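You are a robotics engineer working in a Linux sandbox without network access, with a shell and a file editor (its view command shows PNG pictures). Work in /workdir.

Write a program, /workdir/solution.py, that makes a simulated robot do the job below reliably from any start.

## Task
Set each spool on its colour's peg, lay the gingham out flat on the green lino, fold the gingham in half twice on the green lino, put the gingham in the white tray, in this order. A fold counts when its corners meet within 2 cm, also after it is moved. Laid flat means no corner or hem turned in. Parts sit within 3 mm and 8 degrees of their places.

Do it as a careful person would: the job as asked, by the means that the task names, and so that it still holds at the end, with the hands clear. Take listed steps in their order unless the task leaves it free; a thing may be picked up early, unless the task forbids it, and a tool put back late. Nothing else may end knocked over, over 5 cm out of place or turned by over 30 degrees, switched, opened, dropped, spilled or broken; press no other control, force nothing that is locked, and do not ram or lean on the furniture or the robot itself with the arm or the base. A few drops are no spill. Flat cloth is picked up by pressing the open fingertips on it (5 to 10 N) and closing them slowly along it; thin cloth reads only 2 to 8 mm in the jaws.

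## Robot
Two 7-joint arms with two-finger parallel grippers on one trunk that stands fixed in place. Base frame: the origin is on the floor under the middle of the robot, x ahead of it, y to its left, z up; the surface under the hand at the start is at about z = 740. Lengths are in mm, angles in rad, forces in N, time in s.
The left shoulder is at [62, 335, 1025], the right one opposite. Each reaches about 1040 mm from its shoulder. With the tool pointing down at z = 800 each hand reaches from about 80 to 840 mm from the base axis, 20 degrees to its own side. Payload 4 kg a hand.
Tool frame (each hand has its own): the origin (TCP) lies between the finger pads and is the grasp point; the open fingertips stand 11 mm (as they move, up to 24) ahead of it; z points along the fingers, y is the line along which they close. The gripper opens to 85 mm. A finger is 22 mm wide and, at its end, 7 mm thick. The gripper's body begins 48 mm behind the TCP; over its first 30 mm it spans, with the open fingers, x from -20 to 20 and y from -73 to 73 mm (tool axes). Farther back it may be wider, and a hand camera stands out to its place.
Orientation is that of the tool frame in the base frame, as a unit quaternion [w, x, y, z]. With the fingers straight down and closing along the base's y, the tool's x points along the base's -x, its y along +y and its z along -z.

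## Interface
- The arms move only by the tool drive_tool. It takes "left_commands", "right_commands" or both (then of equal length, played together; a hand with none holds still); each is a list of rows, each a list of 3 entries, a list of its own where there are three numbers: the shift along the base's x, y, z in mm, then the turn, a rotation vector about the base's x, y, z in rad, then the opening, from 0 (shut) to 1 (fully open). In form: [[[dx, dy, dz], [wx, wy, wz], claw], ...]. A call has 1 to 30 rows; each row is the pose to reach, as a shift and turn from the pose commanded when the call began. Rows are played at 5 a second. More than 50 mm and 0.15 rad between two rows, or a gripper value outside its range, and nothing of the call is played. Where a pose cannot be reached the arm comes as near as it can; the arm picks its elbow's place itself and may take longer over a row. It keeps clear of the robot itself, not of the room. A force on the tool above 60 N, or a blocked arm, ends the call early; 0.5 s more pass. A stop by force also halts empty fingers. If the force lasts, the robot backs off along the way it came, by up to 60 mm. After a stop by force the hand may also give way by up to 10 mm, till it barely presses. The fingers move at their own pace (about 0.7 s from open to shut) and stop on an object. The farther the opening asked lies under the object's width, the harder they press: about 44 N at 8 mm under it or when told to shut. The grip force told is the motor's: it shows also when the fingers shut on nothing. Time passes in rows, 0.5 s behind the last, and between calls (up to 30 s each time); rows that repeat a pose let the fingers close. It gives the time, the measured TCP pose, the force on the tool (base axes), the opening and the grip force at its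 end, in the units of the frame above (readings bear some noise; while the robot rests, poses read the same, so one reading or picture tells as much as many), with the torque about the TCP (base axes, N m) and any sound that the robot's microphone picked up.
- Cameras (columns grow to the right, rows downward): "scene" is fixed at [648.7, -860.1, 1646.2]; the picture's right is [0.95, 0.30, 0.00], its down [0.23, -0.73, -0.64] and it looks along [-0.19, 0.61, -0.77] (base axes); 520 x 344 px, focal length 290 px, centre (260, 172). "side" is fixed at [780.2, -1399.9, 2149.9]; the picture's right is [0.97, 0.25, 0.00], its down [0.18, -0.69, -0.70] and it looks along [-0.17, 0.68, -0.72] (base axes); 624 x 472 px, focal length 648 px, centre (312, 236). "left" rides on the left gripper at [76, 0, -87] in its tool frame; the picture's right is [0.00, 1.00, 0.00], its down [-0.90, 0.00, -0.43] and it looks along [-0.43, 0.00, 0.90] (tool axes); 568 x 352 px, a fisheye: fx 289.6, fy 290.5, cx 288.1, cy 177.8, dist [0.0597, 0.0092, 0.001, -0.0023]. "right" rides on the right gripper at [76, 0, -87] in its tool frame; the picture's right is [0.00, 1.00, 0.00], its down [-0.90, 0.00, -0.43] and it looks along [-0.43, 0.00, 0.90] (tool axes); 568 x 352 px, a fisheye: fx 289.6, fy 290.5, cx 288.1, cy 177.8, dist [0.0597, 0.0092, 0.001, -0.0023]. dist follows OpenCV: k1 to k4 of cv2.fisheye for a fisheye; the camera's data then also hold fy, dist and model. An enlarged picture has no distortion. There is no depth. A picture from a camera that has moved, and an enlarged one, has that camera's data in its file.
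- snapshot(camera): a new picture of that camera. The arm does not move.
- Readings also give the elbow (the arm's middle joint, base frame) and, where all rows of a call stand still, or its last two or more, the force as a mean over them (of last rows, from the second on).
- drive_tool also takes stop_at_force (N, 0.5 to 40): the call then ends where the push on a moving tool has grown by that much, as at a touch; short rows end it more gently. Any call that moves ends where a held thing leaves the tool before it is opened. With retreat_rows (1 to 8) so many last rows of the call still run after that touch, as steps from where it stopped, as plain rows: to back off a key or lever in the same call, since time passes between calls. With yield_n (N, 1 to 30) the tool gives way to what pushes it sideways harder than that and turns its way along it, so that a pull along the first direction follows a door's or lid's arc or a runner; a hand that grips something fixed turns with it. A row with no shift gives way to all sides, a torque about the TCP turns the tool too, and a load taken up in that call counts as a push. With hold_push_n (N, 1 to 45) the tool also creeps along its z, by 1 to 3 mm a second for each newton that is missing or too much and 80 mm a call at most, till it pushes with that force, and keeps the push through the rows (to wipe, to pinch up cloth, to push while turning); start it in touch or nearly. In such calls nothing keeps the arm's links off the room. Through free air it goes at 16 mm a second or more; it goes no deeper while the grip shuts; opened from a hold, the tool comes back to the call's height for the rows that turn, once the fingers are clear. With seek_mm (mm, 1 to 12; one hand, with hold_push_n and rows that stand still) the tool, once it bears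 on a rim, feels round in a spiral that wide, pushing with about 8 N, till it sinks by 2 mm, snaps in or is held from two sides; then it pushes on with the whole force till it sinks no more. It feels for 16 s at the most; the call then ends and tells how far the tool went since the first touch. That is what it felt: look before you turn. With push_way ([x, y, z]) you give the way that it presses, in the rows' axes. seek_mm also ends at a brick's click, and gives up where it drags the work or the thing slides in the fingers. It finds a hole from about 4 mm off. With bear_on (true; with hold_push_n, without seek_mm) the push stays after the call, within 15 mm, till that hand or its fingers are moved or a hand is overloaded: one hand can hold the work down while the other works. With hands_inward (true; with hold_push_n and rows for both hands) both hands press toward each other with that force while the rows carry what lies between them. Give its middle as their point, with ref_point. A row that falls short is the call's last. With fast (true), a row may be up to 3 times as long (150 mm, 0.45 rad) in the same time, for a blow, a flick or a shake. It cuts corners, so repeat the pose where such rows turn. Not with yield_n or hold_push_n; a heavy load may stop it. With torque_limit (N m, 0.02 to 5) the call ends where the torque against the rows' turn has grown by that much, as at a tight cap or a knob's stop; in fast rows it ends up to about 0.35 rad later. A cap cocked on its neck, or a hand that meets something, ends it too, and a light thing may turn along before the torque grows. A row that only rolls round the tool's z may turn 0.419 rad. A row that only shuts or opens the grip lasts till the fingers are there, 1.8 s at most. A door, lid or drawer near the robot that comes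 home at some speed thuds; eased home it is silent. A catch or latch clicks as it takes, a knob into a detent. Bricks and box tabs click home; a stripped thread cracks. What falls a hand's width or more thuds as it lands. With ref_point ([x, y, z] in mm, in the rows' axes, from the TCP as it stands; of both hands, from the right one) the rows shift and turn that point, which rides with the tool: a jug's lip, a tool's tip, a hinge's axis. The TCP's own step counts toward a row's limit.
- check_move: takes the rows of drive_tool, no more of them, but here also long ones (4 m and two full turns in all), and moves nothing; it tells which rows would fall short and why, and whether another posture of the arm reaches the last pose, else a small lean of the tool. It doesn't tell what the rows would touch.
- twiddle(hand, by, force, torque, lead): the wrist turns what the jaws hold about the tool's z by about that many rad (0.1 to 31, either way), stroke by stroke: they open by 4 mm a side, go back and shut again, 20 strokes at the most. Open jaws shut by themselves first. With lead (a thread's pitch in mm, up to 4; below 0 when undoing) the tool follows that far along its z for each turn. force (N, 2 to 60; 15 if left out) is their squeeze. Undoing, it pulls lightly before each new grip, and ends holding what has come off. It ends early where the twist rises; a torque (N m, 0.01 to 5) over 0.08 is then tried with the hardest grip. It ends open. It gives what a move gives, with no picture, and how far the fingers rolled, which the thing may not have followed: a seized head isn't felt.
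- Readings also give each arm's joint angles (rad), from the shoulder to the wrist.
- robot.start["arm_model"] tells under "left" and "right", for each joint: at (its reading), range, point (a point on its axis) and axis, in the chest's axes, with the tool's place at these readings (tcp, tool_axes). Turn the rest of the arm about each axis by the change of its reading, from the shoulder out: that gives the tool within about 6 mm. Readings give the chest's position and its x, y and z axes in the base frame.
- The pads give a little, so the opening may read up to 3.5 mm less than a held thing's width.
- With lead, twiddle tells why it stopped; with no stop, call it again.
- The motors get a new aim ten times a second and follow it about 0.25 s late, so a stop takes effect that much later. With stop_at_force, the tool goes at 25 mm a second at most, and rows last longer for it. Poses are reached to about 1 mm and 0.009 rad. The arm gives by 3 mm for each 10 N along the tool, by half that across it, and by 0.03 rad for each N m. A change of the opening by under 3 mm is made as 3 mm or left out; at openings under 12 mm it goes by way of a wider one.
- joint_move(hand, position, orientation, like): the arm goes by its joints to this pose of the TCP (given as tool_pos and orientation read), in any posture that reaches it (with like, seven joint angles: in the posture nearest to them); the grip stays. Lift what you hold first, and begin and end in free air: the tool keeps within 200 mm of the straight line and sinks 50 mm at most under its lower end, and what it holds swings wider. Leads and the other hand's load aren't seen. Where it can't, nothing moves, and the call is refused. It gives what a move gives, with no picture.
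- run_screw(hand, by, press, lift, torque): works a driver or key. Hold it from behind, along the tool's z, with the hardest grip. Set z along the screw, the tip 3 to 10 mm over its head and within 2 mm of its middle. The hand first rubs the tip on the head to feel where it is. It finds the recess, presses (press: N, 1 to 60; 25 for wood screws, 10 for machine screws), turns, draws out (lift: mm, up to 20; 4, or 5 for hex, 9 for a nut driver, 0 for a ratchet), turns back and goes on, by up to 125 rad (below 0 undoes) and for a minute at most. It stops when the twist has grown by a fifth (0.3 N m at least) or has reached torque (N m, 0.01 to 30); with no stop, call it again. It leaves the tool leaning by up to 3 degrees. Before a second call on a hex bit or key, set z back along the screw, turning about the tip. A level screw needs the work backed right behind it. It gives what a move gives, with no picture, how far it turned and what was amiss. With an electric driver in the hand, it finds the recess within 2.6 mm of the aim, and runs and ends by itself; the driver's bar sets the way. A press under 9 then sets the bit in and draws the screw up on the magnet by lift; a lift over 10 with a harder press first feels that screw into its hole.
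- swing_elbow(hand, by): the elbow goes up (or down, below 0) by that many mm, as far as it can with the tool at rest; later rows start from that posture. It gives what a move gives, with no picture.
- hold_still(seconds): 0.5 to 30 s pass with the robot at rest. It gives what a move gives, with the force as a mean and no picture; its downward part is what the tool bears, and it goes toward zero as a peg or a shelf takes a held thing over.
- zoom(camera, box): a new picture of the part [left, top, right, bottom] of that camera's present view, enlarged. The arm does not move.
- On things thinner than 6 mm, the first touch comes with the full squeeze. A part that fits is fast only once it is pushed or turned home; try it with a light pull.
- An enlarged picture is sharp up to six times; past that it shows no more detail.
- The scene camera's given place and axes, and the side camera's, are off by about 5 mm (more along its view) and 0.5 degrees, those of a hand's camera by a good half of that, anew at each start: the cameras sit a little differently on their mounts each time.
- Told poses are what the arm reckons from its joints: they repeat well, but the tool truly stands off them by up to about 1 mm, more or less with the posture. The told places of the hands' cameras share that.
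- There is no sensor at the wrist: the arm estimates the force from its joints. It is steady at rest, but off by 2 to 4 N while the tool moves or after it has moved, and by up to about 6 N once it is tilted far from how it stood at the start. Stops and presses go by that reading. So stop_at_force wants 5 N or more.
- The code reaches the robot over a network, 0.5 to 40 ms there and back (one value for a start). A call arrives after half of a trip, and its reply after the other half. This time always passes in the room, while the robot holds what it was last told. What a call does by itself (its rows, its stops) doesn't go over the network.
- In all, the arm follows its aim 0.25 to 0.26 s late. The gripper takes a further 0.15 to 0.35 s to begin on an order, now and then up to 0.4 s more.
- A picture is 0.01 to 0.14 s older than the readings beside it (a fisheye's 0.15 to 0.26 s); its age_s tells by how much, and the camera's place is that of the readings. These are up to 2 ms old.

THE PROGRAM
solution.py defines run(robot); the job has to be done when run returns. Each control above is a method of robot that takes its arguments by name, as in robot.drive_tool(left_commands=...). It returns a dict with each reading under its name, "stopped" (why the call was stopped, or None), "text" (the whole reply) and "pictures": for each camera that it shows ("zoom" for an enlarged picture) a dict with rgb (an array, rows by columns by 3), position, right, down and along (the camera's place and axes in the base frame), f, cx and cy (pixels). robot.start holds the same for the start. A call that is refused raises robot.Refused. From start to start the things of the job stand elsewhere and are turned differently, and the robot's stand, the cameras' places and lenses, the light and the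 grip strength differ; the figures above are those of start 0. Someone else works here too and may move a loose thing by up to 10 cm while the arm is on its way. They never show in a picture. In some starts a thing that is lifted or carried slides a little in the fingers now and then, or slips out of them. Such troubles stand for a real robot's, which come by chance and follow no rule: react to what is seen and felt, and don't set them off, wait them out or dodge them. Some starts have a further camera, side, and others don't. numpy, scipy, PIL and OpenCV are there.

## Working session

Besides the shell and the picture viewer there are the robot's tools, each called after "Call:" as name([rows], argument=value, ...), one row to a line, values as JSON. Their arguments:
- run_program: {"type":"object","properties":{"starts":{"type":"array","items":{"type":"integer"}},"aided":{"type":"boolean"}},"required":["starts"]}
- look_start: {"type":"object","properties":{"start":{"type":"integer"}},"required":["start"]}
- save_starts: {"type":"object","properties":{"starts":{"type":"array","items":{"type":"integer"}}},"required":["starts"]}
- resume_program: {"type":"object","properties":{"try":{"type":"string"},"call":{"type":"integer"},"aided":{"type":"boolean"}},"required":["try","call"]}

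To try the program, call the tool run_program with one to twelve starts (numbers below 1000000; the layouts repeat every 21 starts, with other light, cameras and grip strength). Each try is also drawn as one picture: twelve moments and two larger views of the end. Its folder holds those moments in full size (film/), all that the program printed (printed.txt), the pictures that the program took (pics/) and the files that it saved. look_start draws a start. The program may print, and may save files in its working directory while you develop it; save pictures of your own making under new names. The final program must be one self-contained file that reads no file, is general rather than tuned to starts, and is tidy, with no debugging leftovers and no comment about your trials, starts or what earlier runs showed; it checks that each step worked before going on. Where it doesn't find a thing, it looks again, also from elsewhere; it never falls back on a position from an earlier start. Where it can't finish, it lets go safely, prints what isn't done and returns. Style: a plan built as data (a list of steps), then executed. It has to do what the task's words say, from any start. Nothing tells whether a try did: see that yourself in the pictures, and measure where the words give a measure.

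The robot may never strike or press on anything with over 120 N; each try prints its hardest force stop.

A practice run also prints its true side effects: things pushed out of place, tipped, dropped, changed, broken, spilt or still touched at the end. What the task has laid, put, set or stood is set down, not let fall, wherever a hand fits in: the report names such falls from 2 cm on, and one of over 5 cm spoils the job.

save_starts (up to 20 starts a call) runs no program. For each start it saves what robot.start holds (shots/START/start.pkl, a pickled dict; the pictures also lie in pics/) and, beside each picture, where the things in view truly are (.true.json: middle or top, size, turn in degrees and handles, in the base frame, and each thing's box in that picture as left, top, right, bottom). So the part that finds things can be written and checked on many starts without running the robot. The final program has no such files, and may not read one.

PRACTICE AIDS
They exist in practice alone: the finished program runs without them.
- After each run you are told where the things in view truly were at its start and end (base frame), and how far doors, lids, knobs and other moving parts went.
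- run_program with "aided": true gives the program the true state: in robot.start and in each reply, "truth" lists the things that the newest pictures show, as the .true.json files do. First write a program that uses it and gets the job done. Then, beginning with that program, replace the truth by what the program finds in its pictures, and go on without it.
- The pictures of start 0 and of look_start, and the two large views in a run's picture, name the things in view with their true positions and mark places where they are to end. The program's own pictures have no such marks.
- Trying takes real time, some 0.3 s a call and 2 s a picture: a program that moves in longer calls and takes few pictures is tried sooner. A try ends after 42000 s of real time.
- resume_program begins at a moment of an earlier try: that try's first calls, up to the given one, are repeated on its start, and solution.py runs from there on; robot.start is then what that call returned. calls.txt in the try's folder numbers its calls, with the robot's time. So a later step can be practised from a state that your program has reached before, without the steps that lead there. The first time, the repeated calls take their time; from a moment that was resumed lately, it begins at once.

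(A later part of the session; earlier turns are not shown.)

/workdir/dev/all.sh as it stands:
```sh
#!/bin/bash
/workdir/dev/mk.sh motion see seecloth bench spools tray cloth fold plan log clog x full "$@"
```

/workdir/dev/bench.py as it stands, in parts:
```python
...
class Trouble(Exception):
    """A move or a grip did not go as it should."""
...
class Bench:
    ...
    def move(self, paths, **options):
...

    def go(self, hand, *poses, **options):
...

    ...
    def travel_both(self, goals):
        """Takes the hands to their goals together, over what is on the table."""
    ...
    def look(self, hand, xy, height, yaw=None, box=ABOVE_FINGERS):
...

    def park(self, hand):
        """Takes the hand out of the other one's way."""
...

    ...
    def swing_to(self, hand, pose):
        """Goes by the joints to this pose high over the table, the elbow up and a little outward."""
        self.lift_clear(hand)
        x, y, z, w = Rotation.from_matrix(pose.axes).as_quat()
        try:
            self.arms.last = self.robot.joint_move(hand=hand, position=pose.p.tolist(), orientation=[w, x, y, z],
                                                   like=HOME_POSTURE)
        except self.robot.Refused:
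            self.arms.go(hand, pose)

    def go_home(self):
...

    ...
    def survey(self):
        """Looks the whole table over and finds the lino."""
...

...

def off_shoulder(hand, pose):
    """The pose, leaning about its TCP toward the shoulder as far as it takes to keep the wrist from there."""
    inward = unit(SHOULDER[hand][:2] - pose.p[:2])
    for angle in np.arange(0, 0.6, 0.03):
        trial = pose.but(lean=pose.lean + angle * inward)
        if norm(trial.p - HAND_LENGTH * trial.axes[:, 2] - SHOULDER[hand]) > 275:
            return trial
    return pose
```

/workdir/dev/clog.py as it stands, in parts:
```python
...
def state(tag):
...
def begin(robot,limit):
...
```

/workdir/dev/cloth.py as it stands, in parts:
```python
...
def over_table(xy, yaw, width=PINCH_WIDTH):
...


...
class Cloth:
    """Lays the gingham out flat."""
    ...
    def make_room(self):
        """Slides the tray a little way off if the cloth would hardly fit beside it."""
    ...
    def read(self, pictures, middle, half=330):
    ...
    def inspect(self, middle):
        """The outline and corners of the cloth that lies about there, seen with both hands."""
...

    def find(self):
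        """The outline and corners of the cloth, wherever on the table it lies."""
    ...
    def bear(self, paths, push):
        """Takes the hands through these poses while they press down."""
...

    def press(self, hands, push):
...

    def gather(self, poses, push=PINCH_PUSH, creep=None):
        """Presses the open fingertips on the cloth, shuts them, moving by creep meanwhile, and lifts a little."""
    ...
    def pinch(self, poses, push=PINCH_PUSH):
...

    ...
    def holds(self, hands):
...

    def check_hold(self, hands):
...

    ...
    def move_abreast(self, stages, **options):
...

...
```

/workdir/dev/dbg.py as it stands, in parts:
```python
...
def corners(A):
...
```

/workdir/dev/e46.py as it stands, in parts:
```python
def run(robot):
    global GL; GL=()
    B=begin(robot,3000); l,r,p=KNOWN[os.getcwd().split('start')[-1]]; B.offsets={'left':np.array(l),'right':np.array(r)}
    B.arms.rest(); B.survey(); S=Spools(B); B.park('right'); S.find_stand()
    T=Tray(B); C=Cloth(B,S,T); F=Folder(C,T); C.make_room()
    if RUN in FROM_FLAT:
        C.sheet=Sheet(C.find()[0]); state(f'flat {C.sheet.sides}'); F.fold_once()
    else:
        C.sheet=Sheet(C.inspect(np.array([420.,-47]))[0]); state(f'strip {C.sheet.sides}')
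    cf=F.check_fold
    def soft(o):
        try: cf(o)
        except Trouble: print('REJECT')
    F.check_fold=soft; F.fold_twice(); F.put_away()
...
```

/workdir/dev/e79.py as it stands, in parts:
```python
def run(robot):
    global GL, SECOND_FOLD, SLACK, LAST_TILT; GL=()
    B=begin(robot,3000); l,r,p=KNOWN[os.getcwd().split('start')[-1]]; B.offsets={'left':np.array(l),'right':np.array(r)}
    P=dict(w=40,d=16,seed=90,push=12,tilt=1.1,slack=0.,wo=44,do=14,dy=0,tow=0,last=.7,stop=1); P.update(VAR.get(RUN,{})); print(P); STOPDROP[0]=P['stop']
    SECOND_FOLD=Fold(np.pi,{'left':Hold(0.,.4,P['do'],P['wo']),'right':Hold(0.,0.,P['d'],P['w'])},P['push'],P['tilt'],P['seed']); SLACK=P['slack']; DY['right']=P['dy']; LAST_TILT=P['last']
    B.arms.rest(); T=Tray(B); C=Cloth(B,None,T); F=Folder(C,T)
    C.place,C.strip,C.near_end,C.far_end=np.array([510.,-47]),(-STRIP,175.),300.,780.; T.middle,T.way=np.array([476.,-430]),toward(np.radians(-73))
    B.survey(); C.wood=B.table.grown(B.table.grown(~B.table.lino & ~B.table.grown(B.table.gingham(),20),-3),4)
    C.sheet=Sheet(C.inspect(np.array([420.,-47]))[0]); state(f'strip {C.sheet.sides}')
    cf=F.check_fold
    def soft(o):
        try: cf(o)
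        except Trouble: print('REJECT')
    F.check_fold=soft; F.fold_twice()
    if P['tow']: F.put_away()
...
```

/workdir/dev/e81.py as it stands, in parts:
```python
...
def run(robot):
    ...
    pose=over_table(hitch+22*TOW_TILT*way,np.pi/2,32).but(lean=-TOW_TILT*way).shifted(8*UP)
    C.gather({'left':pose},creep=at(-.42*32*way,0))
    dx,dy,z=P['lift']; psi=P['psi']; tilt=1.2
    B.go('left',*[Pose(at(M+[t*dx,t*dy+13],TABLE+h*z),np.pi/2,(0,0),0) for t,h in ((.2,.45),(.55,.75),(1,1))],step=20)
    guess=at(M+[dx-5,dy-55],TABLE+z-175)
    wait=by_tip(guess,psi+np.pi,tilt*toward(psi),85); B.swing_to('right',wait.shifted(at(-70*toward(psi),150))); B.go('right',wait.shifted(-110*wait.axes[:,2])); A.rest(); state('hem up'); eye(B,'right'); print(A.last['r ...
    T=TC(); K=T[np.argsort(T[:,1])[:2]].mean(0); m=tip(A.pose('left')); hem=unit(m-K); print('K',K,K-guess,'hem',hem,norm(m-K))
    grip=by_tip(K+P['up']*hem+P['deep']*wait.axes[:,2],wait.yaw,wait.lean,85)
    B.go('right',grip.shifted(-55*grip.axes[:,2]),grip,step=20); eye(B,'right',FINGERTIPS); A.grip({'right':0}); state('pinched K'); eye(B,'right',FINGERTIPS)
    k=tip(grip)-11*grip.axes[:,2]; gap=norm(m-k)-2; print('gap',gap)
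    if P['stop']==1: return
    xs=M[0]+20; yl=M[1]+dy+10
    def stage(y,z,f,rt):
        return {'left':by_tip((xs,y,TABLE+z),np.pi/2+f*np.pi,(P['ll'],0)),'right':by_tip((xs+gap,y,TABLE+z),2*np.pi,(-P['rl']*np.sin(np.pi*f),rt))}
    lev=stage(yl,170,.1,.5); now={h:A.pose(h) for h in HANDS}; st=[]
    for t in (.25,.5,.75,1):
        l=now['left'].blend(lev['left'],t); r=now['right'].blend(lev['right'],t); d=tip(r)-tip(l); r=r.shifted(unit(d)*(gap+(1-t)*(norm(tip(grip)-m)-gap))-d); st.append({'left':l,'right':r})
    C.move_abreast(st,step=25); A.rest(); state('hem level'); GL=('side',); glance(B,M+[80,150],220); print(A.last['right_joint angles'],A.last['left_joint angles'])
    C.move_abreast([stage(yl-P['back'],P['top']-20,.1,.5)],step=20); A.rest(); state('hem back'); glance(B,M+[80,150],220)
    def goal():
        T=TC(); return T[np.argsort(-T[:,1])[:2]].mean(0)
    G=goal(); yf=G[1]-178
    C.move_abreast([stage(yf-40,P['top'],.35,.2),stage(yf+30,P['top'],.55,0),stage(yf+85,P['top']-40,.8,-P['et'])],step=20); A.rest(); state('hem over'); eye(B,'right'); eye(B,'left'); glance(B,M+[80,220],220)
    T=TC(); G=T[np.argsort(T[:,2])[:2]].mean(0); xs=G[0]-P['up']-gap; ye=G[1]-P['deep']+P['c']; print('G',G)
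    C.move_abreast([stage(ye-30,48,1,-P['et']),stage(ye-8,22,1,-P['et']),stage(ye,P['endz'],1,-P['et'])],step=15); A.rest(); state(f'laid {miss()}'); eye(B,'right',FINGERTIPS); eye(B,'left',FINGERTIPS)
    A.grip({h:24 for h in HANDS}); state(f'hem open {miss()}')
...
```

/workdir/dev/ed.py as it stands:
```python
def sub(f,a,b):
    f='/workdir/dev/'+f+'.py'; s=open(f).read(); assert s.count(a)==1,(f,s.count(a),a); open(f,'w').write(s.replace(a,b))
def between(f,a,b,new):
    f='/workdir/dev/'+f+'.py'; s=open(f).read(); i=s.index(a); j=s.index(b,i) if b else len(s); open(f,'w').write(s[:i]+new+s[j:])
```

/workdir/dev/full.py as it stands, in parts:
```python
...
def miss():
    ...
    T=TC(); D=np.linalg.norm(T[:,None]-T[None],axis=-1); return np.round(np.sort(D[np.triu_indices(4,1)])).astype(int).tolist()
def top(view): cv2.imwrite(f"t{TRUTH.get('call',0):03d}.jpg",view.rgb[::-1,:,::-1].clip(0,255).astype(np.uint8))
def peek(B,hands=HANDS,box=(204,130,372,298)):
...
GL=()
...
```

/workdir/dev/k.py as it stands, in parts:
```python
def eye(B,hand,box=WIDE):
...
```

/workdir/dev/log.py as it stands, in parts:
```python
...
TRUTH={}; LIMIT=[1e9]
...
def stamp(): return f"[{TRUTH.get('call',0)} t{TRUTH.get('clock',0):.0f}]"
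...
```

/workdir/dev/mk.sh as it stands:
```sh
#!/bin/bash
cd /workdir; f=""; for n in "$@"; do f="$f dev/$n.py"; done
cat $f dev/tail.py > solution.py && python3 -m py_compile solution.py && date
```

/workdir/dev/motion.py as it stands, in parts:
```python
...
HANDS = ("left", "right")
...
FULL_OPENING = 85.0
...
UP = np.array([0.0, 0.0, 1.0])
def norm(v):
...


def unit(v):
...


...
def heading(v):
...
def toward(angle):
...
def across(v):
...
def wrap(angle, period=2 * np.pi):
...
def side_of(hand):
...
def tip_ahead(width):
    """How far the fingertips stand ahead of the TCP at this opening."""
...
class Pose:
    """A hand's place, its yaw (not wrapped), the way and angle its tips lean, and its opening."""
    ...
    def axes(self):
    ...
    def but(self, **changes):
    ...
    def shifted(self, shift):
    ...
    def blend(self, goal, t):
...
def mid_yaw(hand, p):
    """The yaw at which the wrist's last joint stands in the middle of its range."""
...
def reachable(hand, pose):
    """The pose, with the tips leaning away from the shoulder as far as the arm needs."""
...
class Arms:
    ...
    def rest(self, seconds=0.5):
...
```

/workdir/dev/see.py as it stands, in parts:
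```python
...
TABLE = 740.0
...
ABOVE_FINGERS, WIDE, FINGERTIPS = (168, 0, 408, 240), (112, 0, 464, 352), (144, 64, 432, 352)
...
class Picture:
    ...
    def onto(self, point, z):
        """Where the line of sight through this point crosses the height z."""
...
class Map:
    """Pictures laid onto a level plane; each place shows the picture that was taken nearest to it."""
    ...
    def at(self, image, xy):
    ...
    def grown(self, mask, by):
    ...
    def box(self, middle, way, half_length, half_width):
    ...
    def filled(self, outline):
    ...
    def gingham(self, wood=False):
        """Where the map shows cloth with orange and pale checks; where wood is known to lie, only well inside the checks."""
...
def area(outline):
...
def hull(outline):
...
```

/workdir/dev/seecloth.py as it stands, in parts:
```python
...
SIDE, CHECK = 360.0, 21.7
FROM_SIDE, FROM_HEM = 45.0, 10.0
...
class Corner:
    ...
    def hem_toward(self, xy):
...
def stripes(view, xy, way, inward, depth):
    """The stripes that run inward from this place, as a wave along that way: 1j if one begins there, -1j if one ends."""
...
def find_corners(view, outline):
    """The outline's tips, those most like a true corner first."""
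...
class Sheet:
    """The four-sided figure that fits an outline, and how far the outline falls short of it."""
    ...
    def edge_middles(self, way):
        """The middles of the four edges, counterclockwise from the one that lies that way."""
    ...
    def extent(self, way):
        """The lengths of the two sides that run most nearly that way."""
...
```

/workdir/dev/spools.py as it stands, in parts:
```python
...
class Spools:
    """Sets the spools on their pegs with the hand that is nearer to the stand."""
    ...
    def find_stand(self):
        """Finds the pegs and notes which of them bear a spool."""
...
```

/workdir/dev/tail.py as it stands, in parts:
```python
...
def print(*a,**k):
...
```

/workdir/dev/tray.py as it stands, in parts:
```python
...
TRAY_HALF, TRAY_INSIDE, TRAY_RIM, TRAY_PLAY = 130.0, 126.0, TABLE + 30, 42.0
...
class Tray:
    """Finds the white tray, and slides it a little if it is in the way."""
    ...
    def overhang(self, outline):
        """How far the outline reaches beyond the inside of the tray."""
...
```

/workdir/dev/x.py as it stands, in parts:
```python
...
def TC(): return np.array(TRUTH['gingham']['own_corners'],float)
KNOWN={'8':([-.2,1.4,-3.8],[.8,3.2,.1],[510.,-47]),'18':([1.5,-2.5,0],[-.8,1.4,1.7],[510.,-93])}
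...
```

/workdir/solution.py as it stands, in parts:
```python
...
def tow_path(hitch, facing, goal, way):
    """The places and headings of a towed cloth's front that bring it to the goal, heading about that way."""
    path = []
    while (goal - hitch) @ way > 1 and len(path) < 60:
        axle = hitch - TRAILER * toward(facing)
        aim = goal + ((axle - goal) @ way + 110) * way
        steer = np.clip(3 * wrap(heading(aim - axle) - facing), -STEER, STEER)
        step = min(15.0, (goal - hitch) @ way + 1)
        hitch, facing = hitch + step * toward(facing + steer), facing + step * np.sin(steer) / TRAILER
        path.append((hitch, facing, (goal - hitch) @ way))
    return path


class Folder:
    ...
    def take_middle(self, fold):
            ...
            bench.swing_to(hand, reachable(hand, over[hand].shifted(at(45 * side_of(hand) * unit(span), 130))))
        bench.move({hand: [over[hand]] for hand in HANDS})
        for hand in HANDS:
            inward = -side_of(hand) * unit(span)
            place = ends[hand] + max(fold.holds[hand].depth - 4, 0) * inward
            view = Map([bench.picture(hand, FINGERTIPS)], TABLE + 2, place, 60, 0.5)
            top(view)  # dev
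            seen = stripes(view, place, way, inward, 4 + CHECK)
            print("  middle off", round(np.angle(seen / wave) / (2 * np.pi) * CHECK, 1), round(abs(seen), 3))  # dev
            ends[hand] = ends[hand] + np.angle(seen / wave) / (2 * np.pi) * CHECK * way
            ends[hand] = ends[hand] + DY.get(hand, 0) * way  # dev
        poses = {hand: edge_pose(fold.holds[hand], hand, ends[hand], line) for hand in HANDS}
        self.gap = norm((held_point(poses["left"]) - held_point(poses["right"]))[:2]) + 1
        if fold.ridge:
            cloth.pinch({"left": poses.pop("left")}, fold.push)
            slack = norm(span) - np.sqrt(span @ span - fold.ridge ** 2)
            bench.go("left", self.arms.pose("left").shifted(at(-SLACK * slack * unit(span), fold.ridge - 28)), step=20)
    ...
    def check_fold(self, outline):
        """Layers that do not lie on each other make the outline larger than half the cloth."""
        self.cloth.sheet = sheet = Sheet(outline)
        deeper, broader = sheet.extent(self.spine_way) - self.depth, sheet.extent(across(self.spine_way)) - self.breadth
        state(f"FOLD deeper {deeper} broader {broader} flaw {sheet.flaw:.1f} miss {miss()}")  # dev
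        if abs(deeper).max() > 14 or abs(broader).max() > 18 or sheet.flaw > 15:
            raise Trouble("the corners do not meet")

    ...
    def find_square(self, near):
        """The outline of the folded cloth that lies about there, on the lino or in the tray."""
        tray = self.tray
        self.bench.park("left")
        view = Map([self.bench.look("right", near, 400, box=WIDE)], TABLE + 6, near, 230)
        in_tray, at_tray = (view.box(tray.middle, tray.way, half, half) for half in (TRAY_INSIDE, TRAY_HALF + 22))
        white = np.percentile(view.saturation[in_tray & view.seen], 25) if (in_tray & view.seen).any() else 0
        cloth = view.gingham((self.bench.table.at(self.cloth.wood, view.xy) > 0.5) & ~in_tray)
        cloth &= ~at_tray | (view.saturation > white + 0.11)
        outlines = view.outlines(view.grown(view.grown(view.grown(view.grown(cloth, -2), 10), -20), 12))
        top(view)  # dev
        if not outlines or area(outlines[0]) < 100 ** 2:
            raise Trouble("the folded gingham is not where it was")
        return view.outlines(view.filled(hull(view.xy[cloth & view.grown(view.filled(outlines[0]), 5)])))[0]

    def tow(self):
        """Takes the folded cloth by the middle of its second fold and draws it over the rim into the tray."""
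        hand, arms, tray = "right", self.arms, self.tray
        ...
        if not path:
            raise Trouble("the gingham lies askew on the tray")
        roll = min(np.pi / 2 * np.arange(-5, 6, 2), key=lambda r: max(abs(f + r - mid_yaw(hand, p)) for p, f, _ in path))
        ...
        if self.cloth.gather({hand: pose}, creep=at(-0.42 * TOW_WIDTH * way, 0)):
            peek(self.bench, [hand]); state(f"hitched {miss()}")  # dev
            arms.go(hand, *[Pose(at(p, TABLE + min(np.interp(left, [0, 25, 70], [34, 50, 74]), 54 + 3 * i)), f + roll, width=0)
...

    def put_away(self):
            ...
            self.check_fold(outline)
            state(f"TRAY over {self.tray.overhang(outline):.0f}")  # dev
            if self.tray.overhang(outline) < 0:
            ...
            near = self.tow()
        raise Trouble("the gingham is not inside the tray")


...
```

```bash
cd /workdir && cp dev/fold.py dev/fold_v8.py && cat > dev/fold.py <<'EOF'


# ---------------------------------------------------------------- folding

FOLD_X, FOLD_DRAG, FOLD_WIDTH, FOLD_STROKE = 365.0, 330.0, 44.0, 20.0
EDGE_WIDTH, EDGE_DEPTH, EDGE_TILT = 32.0, 4.0, 0.17
CORNER_ALONG, CORNER_DEPTH = 14.0, 28.0
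CORNER_FALL = np.array([8.0, 32.0])
TRAILER, STEER = 152.0, 0.62


def fingertips(pose):
    return pose.p + tip_ahead(0) * pose.axes[:, 2]


def by_fingertips(point, yaw, lean=(0.0, 0.0), hand=None):
    """The pose with the shut fingertips at this point; for a given hand, leaning as that one needs to reach it."""
    pose = Pose(point, yaw, lean, 0)
    pose = pose.shifted(point - fingertips(pose))
    pose = reachable(hand, pose) if hand else pose
    return pose.shifted(point - fingertips(pose))


def meeting_point(lines):
    """The point nearest to these lines, each a point and a way, and how far it is from them."""
    flats = [np.eye(3) - np.outer(way, way) for _, way in lines]
    point = np.linalg.solve(sum(flats), sum(flat @ start for flat, (start, _) in zip(flats, lines)))
    return point, max(norm(flat @ (point - start)) for flat, (start, _) in zip(flats, lines))


def tow_path(hitch, facing, goal, way):
    """The places and headings of a towed cloth's front that bring it to the goal, heading about that way."""
    path = []
    while (goal - hitch) @ way > 1 and len(path) < 60:
        axle = hitch - TRAILER * toward(facing)
        aim = goal + ((axle - goal) @ way + 110) * way
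        steer = np.clip(3 * wrap(heading(aim - axle) - facing), -STEER, STEER)
        step = min(15.0, (goal - hitch) @ way + 1)
        hitch, facing = hitch + step * toward(facing + steer), facing + step * np.sin(steer) / TRAILER
        path.append((hitch, facing, (goal - hitch) @ way))
    return path


class Folder:
    """Folds the cloth twice and tows it into the tray."""

    def __init__(self, cloth, tray):
        self.cloth, self.tray, self.bench, self.arms = cloth, tray, cloth.bench, cloth.arms
        self.fold_way = self.depth = self.breadth = None

    def plan_fold(self, way):
        """Notes where the new fold is to face and how large the cloth should be then."""
        sheet = self.cloth.sheet
        self.fold_way, self.depth, self.breadth = way, sheet.extent(way).mean() / 2, sheet.extent(across(way)).mean()

    def check_fold(self, outline):
        """Layers that do not lie on each other make the outline larger than half the cloth."""
        self.cloth.sheet = sheet = Sheet(outline)
        deeper, broader = sheet.extent(self.fold_way) - self.depth, sheet.extent(across(self.fold_way)) - self.breadth
        state(f"FOLD deeper {deeper} broader {broader} flaw {sheet.flaw:.1f} miss {miss()}")  # dev
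        if abs(deeper).max() > 14 or abs(broader).max() > 18 or sheet.flaw > 15:
            raise Trouble("the corners do not meet")

    def take_middle(self):
        """Pinches both ends of the stripe's edge that runs across the middle of the cloth."""
        cloth, bench = self.cloth, self.bench
        ends = dict(zip(HANDS, cloth.sheet.edge_middles(toward(np.pi / 2))[::2]))
        span = ends["left"] - ends["right"]
        way, inward = across(unit(span)), {hand: -side_of(hand) * unit(span) for hand in HANDS}
        wave = 1j * np.sign(stripes(cloth.view, ends["right"], way, unit(span), norm(span) - 4).imag)

        def pose(hand):
            return over_table(ends[hand] + FROM_HEM * inward[hand], heading(span) + np.pi * (hand == "right"), FOLD_WIDTH)

        bench.travel_both({hand: pose(hand).shifted(52 * UP).but(width=FULL_OPENING) for hand in HANDS})
        for hand in HANDS:
            view = Map([bench.picture(hand, FINGERTIPS)], TABLE + 2, ends[hand], 60, 0.5)
            seen = stripes(view, ends[hand], way, inward[hand], 4 + CHECK)
            print("  middle off", round(np.angle(seen / wave) / (2 * np.pi) * CHECK, 1), round(abs(seen), 3))  # dev
            ends[hand] = ends[hand] + np.angle(seen / wave) / (2 * np.pi) * CHECK * way
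        cloth.pinch({hand: pose(hand) for hand in HANDS})

    def fold_once(self):
        """Lifts the cloth by the middles of its side hems till both halves hang, and lays it down toward the robot."""
        cloth, arms = self.cloth, self.arms
        self.plan_fold(toward(np.pi))
        self.take_middle()
        left, right = (fingertips(arms.pose(hand))[:2] for hand in HANDS)
        gap, end = norm(left - right) + 1, np.array([FOLD_X, cloth.place[1]])

        def stage(xy, height, line=np.pi / 2):
            return {hand: by_fingertips(at(xy + side_of(hand) * gap / 2 * toward(line), TABLE + height),
                                        line + np.pi * (hand == "right"), hand=hand) for hand in HANDS}

        cloth.move_abreast([stage((left + right) / 2, height, heading(left - right)) for height in (98, self.depth + 13)] +
                           [stage(end + [FOLD_DRAG, 0], self.depth + 13)], step=30)
        arms.rest(1.0)
        state("hang")  # dev
        cloth.check_hold(HANDS)
        way_down = ((FOLD_DRAG, self.depth - 12), (0.65 * FOLD_DRAG, self.depth - 45), (60, 26), (35, 11), (FOLD_STROKE - 5, 8))
        cloth.move_abreast([stage(end + [back, 0], height) for back, height in way_down], step=25)
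        arms.grip({hand: 34 for hand in HANDS})
        cloth.press(HANDS, 3)
        cloth.bear({hand: [arms.pose(hand).shifted([-FOLD_STROKE, 0, 0])] for hand in HANDS}, 3)
        arms.move({hand: [arms.pose(hand).shifted([-8, 0, rise]) for rise in (20, 60)] for hand in HANDS}, step=15)
        self.check_fold(cloth.inspect(end + [self.depth / 2, 0])[0])

    def take_fold(self, hand, place, way, yaw):
        """Pinches a fold that faces that way: the outer finger sweeps it against the inner one."""
        pose = over_table(place + (22 * EDGE_TILT - EDGE_DEPTH) * way, yaw, EDGE_WIDTH).but(lean=-EDGE_TILT * way)
        return self.cloth.gather({hand: reachable(hand, pose.shifted(8 * UP))}, creep=at(-0.42 * EDGE_WIDTH * way, 0))

    def lift_end(self):
        """Lifts the right end of the fold with the left hand till the two hems of that end hang free."""
        cloth, sheet = self.cloth, self.cloth.sheet
        self.bench.park("right")
        for _ in range(3):
            end, other_end = (sheet.corners[np.argmin(sheet.corners @ [1, side])] for side in (1, -1))
            along = unit(other_end - end)
            if self.take_fold("left", end + 13 * along, across(along), heading(along)):
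                break
            self.arms.grip({"left": FULL_OPENING})
            sheet = Sheet(cloth.inspect(sheet.middle)[0])
        cloth.check_hold(["left"])
        inward = max(20, cloth.strip[0] + 110 - end[1])
        way_up = [(end + [0.3 * height, min(0.4 * height, inward + 25)], height) for height in (80, 160, 215)]
        self.bench.go("left", *[by_fingertips(at(xy, TABLE + height), np.pi / 2, (0, -height / 700), "left")
                                for xy, height in way_up + [(end + [75, inward], 222)]], step=20)

    def lino_view(self, picture, z, middle, allowed):
        """The outline of the largest patch that hides the lino about there, where the places are allowed."""
        view = Map([picture], z, middle, 100)
        patch = view.seen & (view.warmth > 0.11) & (self.bench.table.at(self.cloth.wood, view.xy) < 0.5) & allowed(view.xy)
        outlines = view.outlines(view.grown(view.grown(patch, -1.5), 1.5))
        top(view, outlines[:1])  # dev
        if not outlines or area(outlines[0]) < 30 ** 2:
            raise Trouble("the gingham's corner is not in sight")
        return view, outlines[0]

    def sight_line(self, hand, guess):
        """The line of sight from a hand's camera to the corner that hangs about there, pointing to the tray."""
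        picture = self.bench.picture(hand, WIDE)
        rim = picture.onto(at((guess[0], self.cloth.strip[0] + 6), TRAY_RIM), TABLE)[1]
        outline = self.lino_view(picture, TABLE, picture.onto(guess, TABLE) + [0, 30], lambda xy: xy[..., 1] > rim)[1]
        tip = outline[outline[:, 1] < outline[:, 1].min() + 3].mean(0)
        return picture.eye, unit(at(tip, TABLE) - picture.eye)

    def take_corner(self):
        """Shuts the right hand on the two corners that hang from the left one; tells how far apart the holds are."""
        bench, arms = self.bench, self.arms
        held = fingertips(arms.pose("left"))
        corner = held + [-10, -60, -160]
        pose = by_fingertips(corner, np.pi + 1.45, 1.2 * toward(1.45)).but(width=FULL_OPENING)
        ahead = pose.axes[:, 2]
        wait = pose.shifted(-110 * ahead)
        bench.swing_to("right", wait.shifted(100 * UP))
        for _ in range(3):
            bench.go("right", wait)
            self.cloth.check_hold(["left"])
            seen, miss_by = meeting_point([self.sight_line(hand, corner) for hand in HANDS])
            state(f"K seen {seen} guess off {seen - corner} rays {miss_by:.1f} len {norm(held - seen):.0f}")  # dev
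            if miss_by > 10 or norm(seen - corner) > 70:
                continue
            place = seen + CORNER_ALONG * unit(held - seen)
            grip = pose.shifted(place + CORNER_DEPTH * ahead - corner)
            bench.go("right", grip.shifted(-55 * ahead), grip, step=20)
            arms.grip({"right": 0})
            state("pinched K"); peek(bench, ["right"], FINGERTIPS)  # dev
            if self.cloth.holds(["right"]):
                return norm(held - place) - 2
            arms.grip({"right": FULL_OPENING})
        raise Trouble("the hanging corners could not be taken")

    def turn_over(self, gap):
        """Carries the held end over the other one and lays its corners on those that it sees there."""
        cloth, arms = self.cloth, self.arms

        def stage(xy, height, turned, tilt, inward=toward(np.pi)):
            turn = wrap(heading(inward) - np.pi)
            return {"left": by_fingertips(at(xy + gap * inward, TABLE + height), np.pi / 2 + turned * np.pi + turn,
                                          (0.45 - 0.1 * turned, 0), "left"),
                    "right": by_fingertips(at(xy, TABLE + height), 2 * np.pi + turn, (-0.25 * np.sin(turned * np.pi), tilt), "right")}

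        now = {hand: arms.pose(hand) for hand in HANDS}
        start = np.array([FOLD_X + 15 + gap, fingertips(now["left"])[1]])
        level, spans, stages = stage(start, 170, 0.1, 0.5), [norm(fingertips(now["right"]) - fingertips(now["left"])), gap], []
        for t in (0.25, 0.5, 0.75, 1):
            left, right = (now[hand].blend(level[hand], t) for hand in HANDS)
            span = fingertips(right) - fingertips(left)
            stages.append({"left": left, "right": right.shifted(np.interp(t, [0, 1], spans) * unit(span) - span)})
        cloth.move_abreast(stages + [stage(start - [0, 30], 145, 0.1, 0.5)], step=25)
        state("hem level")  # dev
        cloth.check_hold(HANDS)
        way_over = ((20, 135, 0.35, 0.2), (90, 135, 0.55, 0.0), (145, 95, 0.8, -0.2))
        cloth.move_abreast([stage(start + [0, ahead], *rest) for ahead, *rest in way_over], step=20)
        cloth.check_hold(HANDS)
        view, outline = self.lino_view(self.bench.picture("right", WIDE), TABLE + 4, start + [-20, 230],
                                       lambda xy: xy[..., 1] > start[1] + 165)
        corner = max(find_corners(view, outline), key=lambda corner: corner.xy.sum())
        inward = corner.hem_toward(corner.xy - [100, 0]).along
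        state(f"K+ seen {corner.xy} q {corner.quality:.2f} from start {corner.xy - start} inward {np.degrees(wrap(heading(inward) - np.pi)):.1f}")  # dev
        if norm(corner.xy - start - [10, 240]) > 60 or inward[0] > -0.9:
            raise Trouble("the lower corners are out of place")
        back = across(inward)
        end = corner.xy + CORNER_FALL @ [inward, back]
        cloth.move_abreast([stage(end + short * back, height, 1, -0.2, inward) for short, height in ((30, 48), (8, 22), (0, 13))],
                           step=15)
        state(f"laid {miss()} {fingertips(arms.pose('right'))}")  # dev
        arms.grip({hand: 24 for hand in HANDS})
        arms.move({hand: [arms.pose(hand).shifted(at(out * way, rise)) for out, rise in ((20, 2), (30, 25), (30, 60))]
                   for hand, way in zip(HANDS, (0.8 * inward, -back))}, step=12)
        self.fold_way = back
        return corner.xy + self.breadth / 2 * inward + self.depth / 2 * back

    def fold_twice(self):
        """Takes the right end of the folded cloth by its two corners and lays it on the left end."""
        self.plan_fold(toward(-np.pi / 2))
        self.lift_end()
        near = self.turn_over(self.take_corner())
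        self.bench.go_home()
        self.check_fold(self.find_square(near))

    def find_square(self, near):
        """The outline of the folded cloth that lies about there, on the lino or in the tray."""
        tray = self.tray
        self.bench.park("left")
        view = Map([self.bench.look("right", near, 400, box=WIDE)], TABLE + 6, near, 230)
        in_tray, at_tray = (view.box(tray.middle, tray.way, half, half) for half in (TRAY_INSIDE, TRAY_HALF + 22))
        white = np.percentile(view.saturation[in_tray & view.seen], 25) if (in_tray & view.seen).any() else 0
        cloth = view.gingham((self.bench.table.at(self.cloth.wood, view.xy) > 0.5) & ~in_tray)
        cloth &= ~at_tray | (view.saturation > white + 0.11)
        outlines = view.outlines(view.grown(view.grown(view.grown(view.grown(cloth, -2), 10), -20), 12))
        top(view, outlines[:1])  # dev
        if not outlines or area(outlines[0]) < 100 ** 2:
            raise Trouble("the folded gingham is not where it was")
        return view.outlines(view.filled(hull(view.xy[cloth & view.grown(view.filled(outlines[0]), 5)])))[0]

    def tow(self):
        """Takes the folded cloth by the middle of its second fold and draws it over the rim into the tray."""
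        hand, arms, tray = "right", self.arms, self.tray
        front, rear = self.cloth.sheet.edge_middles(self.fold_way)[::2]
        facing = heading(front - rear)
        path = tow_path(front - EDGE_DEPTH * toward(facing), facing, tray.middle + (self.depth / 2 - 10) * tray.way, tray.way)
        if not path:
            raise Trouble("the gingham lies askew on the tray")
        roll = min(np.pi / 2 * np.arange(-5, 6, 2), key=lambda r: max(abs(f + r - mid_yaw(hand, p)) for p, f, _ in path))
        if self.take_fold(hand, front, toward(facing), facing + roll):
            peek(self.bench, [hand]); state(f"hitched {miss()}")  # dev
            arms.go(hand, *[Pose(at(p, TABLE + min(np.interp(left, [0, 25, 70], [34, 50, 74]), 54 + 3 * i)), f + roll, width=0)
                            for i, (p, f, left) in enumerate(path)])
        end = arms.pose(hand)
        self.fold_way = toward(end.yaw - roll)
        arms.grip({hand: 34})
        arms.go(hand, *[arms.pose(hand).shifted(at(8 * self.fold_way, rise)) for rise in (25, 70)], step=20)
        return end.p[:2] - self.depth / 2 * self.fold_way

    def put_away(self):
        near = self.cloth.sheet.middle
        for _ in range(5):
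            self.tray.find()
            outline = self.find_square(near)
            self.check_fold(outline)
            state(f"TRAY over {self.tray.overhang(outline):.0f}")  # dev
            if self.tray.overhang(outline) < 0:
                return
            near = self.tow()
        raise Trouble("the gingham is not inside the tray")
EOF
cat > /tmp/p.py <<'EOF'
exec(open('dev/ed.py').read())
s=open('dev/bench.py').read(); i=s.index('\n\ndef off_shoulder'); open('dev/bench.py','w').write(s[:i])
sub('bench','''        except self.robot.Refused:
            self.arms.go(hand, pose)
''','''        except self.robot.Refused as refusal:  # dev2
            print(stamp(), "REFUSED", hand, pose.p, str(refusal)[:300])  # dev
            self.arms.go(hand, pose)
''')
s=open('dev/full.py').read()
a=s.index('def top(view)'); b=s.index('\n',a)
s=s[:a]+'''def top(view,outlines=()):
    im=np.ascontiguousarray(view.rgb[:,:,::-1].clip(0,255).astype(np.uint8))
    for o in outlines: cv2.polylines(im,[np.round((o-view.origin)/view.grain).astype(np.int32)],True,(255,0,0),1)
    cv2.imwrite(f"t{TRUTH.get('call',0):03d}.jpg",im[::-1])'''+s[b:]
open('dev/full.py','w').write(s)
EOF
python3 /tmp/p.py; tail -5 dev/bench.py
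cat > dev/e82.py <<'EOF'
def run(robot):
    global GL; GL=()
    B=begin(robot,3000); l,r,p=KNOWN[os.getcwd().split('start')[-1]]; B.offsets={'left':np.array(l),'right':np.array(r)}
    B.arms.rest(); B.survey(); S=Spools(B); B.park('right'); S.find_stand()
    T=Tray(B); C=Cloth(B,S,T); F=Folder(C,T); C.make_room()
    cf=F.check_fold
    def soft(o):
        try: cf(o)
        except Trouble: print('REJECT')
    F.check_fold=soft
    if TC()[:,0].max()>600:
        C.sheet=Sheet(C.find()[0]); state(f'flat {C.sheet.sides}'); F.fold_once()
    else:
        C.sheet=Sheet(C.inspect(np.array([440.,-47]))[0]); state(f'strip {C.sheet.sides}')
    F.fold_twice(); F.put_away()
EOF
dev/all.sh e82
```

```text
def within_reach(hand, pose):
    """The pose, raised if that takes the wrist far enough from the shoulder."""
    wrist = pose.p - HAND_LENGTH * pose.axes[:, 2] - SHOULDER[hand]
    return pose.shifted(UP * max(np.sqrt(max(275 ** 2 - wrist[:2] @ wrist[:2], 0)) - wrist[2], 0) * (norm(wrist) < 275))
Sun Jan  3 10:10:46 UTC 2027
```

Call:
resume_program(try="034_start8", call=110, aided=true)

```text
start 8: the program ran to its end; ended at 362 s after 73 calls; force stops 0; side effects: cover fabric is still touched; picture: runs/204_start8/film.png
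truly, at the start (base frame, mm): red linen spool middle [493.0, 207.0, 769.0], turned -90.0 degrees; green linen spool middle [641.0, 231.0, 769.0], turned -14.0 degrees; blue linen spool middle [373.0, 207.0, 769.0], turned -90.0 degrees; yellow linen spool middle [433.0, 207.0, 769.0], turned -90.0 degrees; black linen spool middle [553.0, 207.0, 769.0], turned -90.0 degrees; gingham middle [778.0, 235.0, 759.0], its own corners [[781.0, 200.0, 742.0], [794.0, 108.0, 756.0], [798.0, 100.0, 763.0], [672.0, 289.0, 741.0]], 27% lying open; green lino top [590.0, -85.0, 740.0], turned -90.0 degrees; fabric tray top [476.0, -430.0, 744.0], turned -73.0 degrees; thread stand middle [493.0, 295.0, 772.0], turned -90.0 degrees; thread board middle [493.0, 255.0, 744.0], turned -90.0 degrees; white tray middle [476.0, -430.0, 755.0], turned -73.0 degrees; yellow painting t-shirt middle [766.0, -410.0, 775.0], its own corners (two of the hem, then the upper outer ends) [[847.0, -415.0, 742.0], [771.0, -433.0, 741.0], [750.0, -312.0, 741.0], [827.0, -483.0, 743.0]], the middle of its top edge [674.0, -357.0, 742.0], 17% lying open
truly, at the end (base frame, mm): red linen spool middle [493.0, 207.0, 769.0], turned -90.0 degrees; green linen spool middle [672.0, 236.0, 754.0], turned -90.0 degrees; blue linen spool middle [373.0, 207.0, 769.0], turned -90.0 degrees; yellow linen spool middle [433.0, 207.0, 769.0], turned -90.0 degrees; black linen spool middle [553.0, 207.0, 769.0], turned -90.0 degrees; gingham middle [446.0, -52.0, 784.0], its own corners [[513.0, 70.0, 742.0], [556.0, -77.0, 889.0], [554.0, -76.0, 902.0], [518.0, 63.0, 748.0]], 26% lying open; green lino top [590.0, -85.0, 740.0], turned -90.0 degrees; fabric tray top [476.0, -430.0, 744.0], turned -73.0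 degrees; thread board middle [493.0, 255.0, 744.0], turned -90.0 degrees; white tray middle [476.0, -430.0, 755.0], turned -73.0 degrees; thread stand middle [493.0, 295.0, 772.0], turned -90.0 degrees; yellow painting t-shirt middle [766.0, -410.0, 775.0], its own corners (two of the hem, then the upper outer ends) [[847.0, -415.0, 742.0], [771.0, -433.0, 741.0], [750.0, -312.0, 741.0], [827.0, -483.0, 743.0]], the middle of its top edge [674.0, -357.0, 742.0], 17% lying open
EXC
```

```bash
cd /workdir; ls runs/204_start8; tail -n 40 runs/204_start8/log.txt | cut -c1-220
```

```text
calls.txt
film
film.png
log.txt
p070.jpg
pics
printed.txt
solution.py
t066.jpg
t068.jpg
v034.jpg
v055.jpg
[25 t278] place [510. -47.] (np.float64(-269.0), np.float64(173.0)) 308.0 780.0
[29 t286] tray [ 478.3 -429.5] -73.39748651708409 {'name': 'white tray', 'centre': [476.0, -430.0, 755.0], 'size': [260.0, 260.0, 30.0], 'yaw': -73.0, 'tilt': 0, 'foot_top_z': [740.0, 770.0]}
[34 t293] see [([330, 135], 0.84, 3), ([701, 128], 0.83, 4), ([701, -228], 0.82, 3), ([329, -221], 0.75, 1)] 0.98
[34 t293] flat [379.3 355.7 372.5 351.9] [[333, 134, 741], [330, -222, 743], [699, -229, 741], [699, 125, 746]] 0.98
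  middle off -3.7 0.162
  middle off 2.0 0.158
[43 t308] pinched l[518, 121, 789] w2.4 r[515, -214, 790] w2.4 [[351, 133, 741], [345, -224, 743], [686, -230, 741], [685, 125, 746]] 0.91
[45 t312] hang l[695, 121, 966] w2.4 r[694, -215, 965] w2.4 [[692, 126, 767], [695, -224, 767], [710, -229, 767], [717, 118, 773]] 0.1
[55 t327] see [([345, 123], 0.83, 186), ([537, -233], 0.81, 2), ([345, -225], 0.76, 187), ([537, 131], 0.58, 6)] 0.5
[55 t327] FOLD deeper [3.9 4.6] broader [-6.4  9.2] flaw 8.1 miss [4, 10, 352, 355, 359, 362] [[531, 129, 742], [532, -230, 741], [535, -233, 742], [535, 122, 748]] 0.5
[61 t339] pinched l[365, -211, 789] w2.4 [[531, 129, 742], [533, -229, 741], [536, -233, 742], [535, 122, 748]] 0.5
[68 t351] K seen [ 427.3 -237.7  807.5] guess off [ 11.4 -18.3   6.2] rays 0.4 len 173 l[426, -152, 985] w2.4 [[516, 66, 742], [417, -227, 801], [427, -240, 808], [519, 59, 748]] 0.27
[69 t353] ELBOW right [163.8, -730.8, 948.1]
[70 t355] ELBOW right [163.8, -730.8, 948.1]
[70 t355] pinched K l[426, -152, 985] w2.4 r[428, -228, 818] w2.4 [[516, 66, 742], [428, -227, 801], [427, -239, 808], [519, 59, 748]] 0.27
[72 t360] hem level l[370, -190, 907] w2.4 r[538, -200, 906] w2.4 [[513, 70, 742], [554, -198, 898], [550, -203, 910], [517, 63, 748]] 0.37
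[73 t362]   NOT OK {'left': (array([371., -14., 858.]), 4.08, array([0.4, 0. ]), array([373., -69., 898.]), 3.3, [1.26, 0.513, 0.204, 1.789, 0.403, 0.695, -1.541]), 'right': (array([540., -10., 858.]), 6.28, array([-0.1,
Traceback (most recent call last):
  File "solution.py", line 1939, in run
    try: _run(robot)
         ~~~~^^^^^^^
  File "solution.py", line 1931, in run
    F.fold_twice(); F.put_away()
    ~~~~~~~~~~~~^^
  File "solution.py", line 1719, in fold_twice
    near = self.turn_over(self.take_corner())
  File "solution.py", line 1695, in turn_over
    cloth.move_abreast([stage(start + [0, ahead], *rest) for ahead, *rest in way_over], step=20)
    ~~~~~~~~~~~~~~~~~~^^^^^^^^^^^^^^^^^^^^^^^^^^^^^^^^^^^^^^^^^^^^^^^^^^^^^^^^^^^^^^^^^^^^^^^^^^
  File "solution.py", line 1355, in move_abreast
    self.bench.move({hand: [stage[hand] for stage in stages] for hand in HANDS}, **options)
    ~~~~~~~~~~~~~~~^^^^^^^^^^^^^^^^^^^^^^^^^^^^^^^^^^^^^^^^^^^^^^^^^^^^^^^^^^^^^^^^^^^^^^^^
  File "solution.py", line 675, in move
    raise Trouble(self.arms.last["stopped"] or "a pose is out of reach")
<run_path>.Trouble: a pose is out of reach
```

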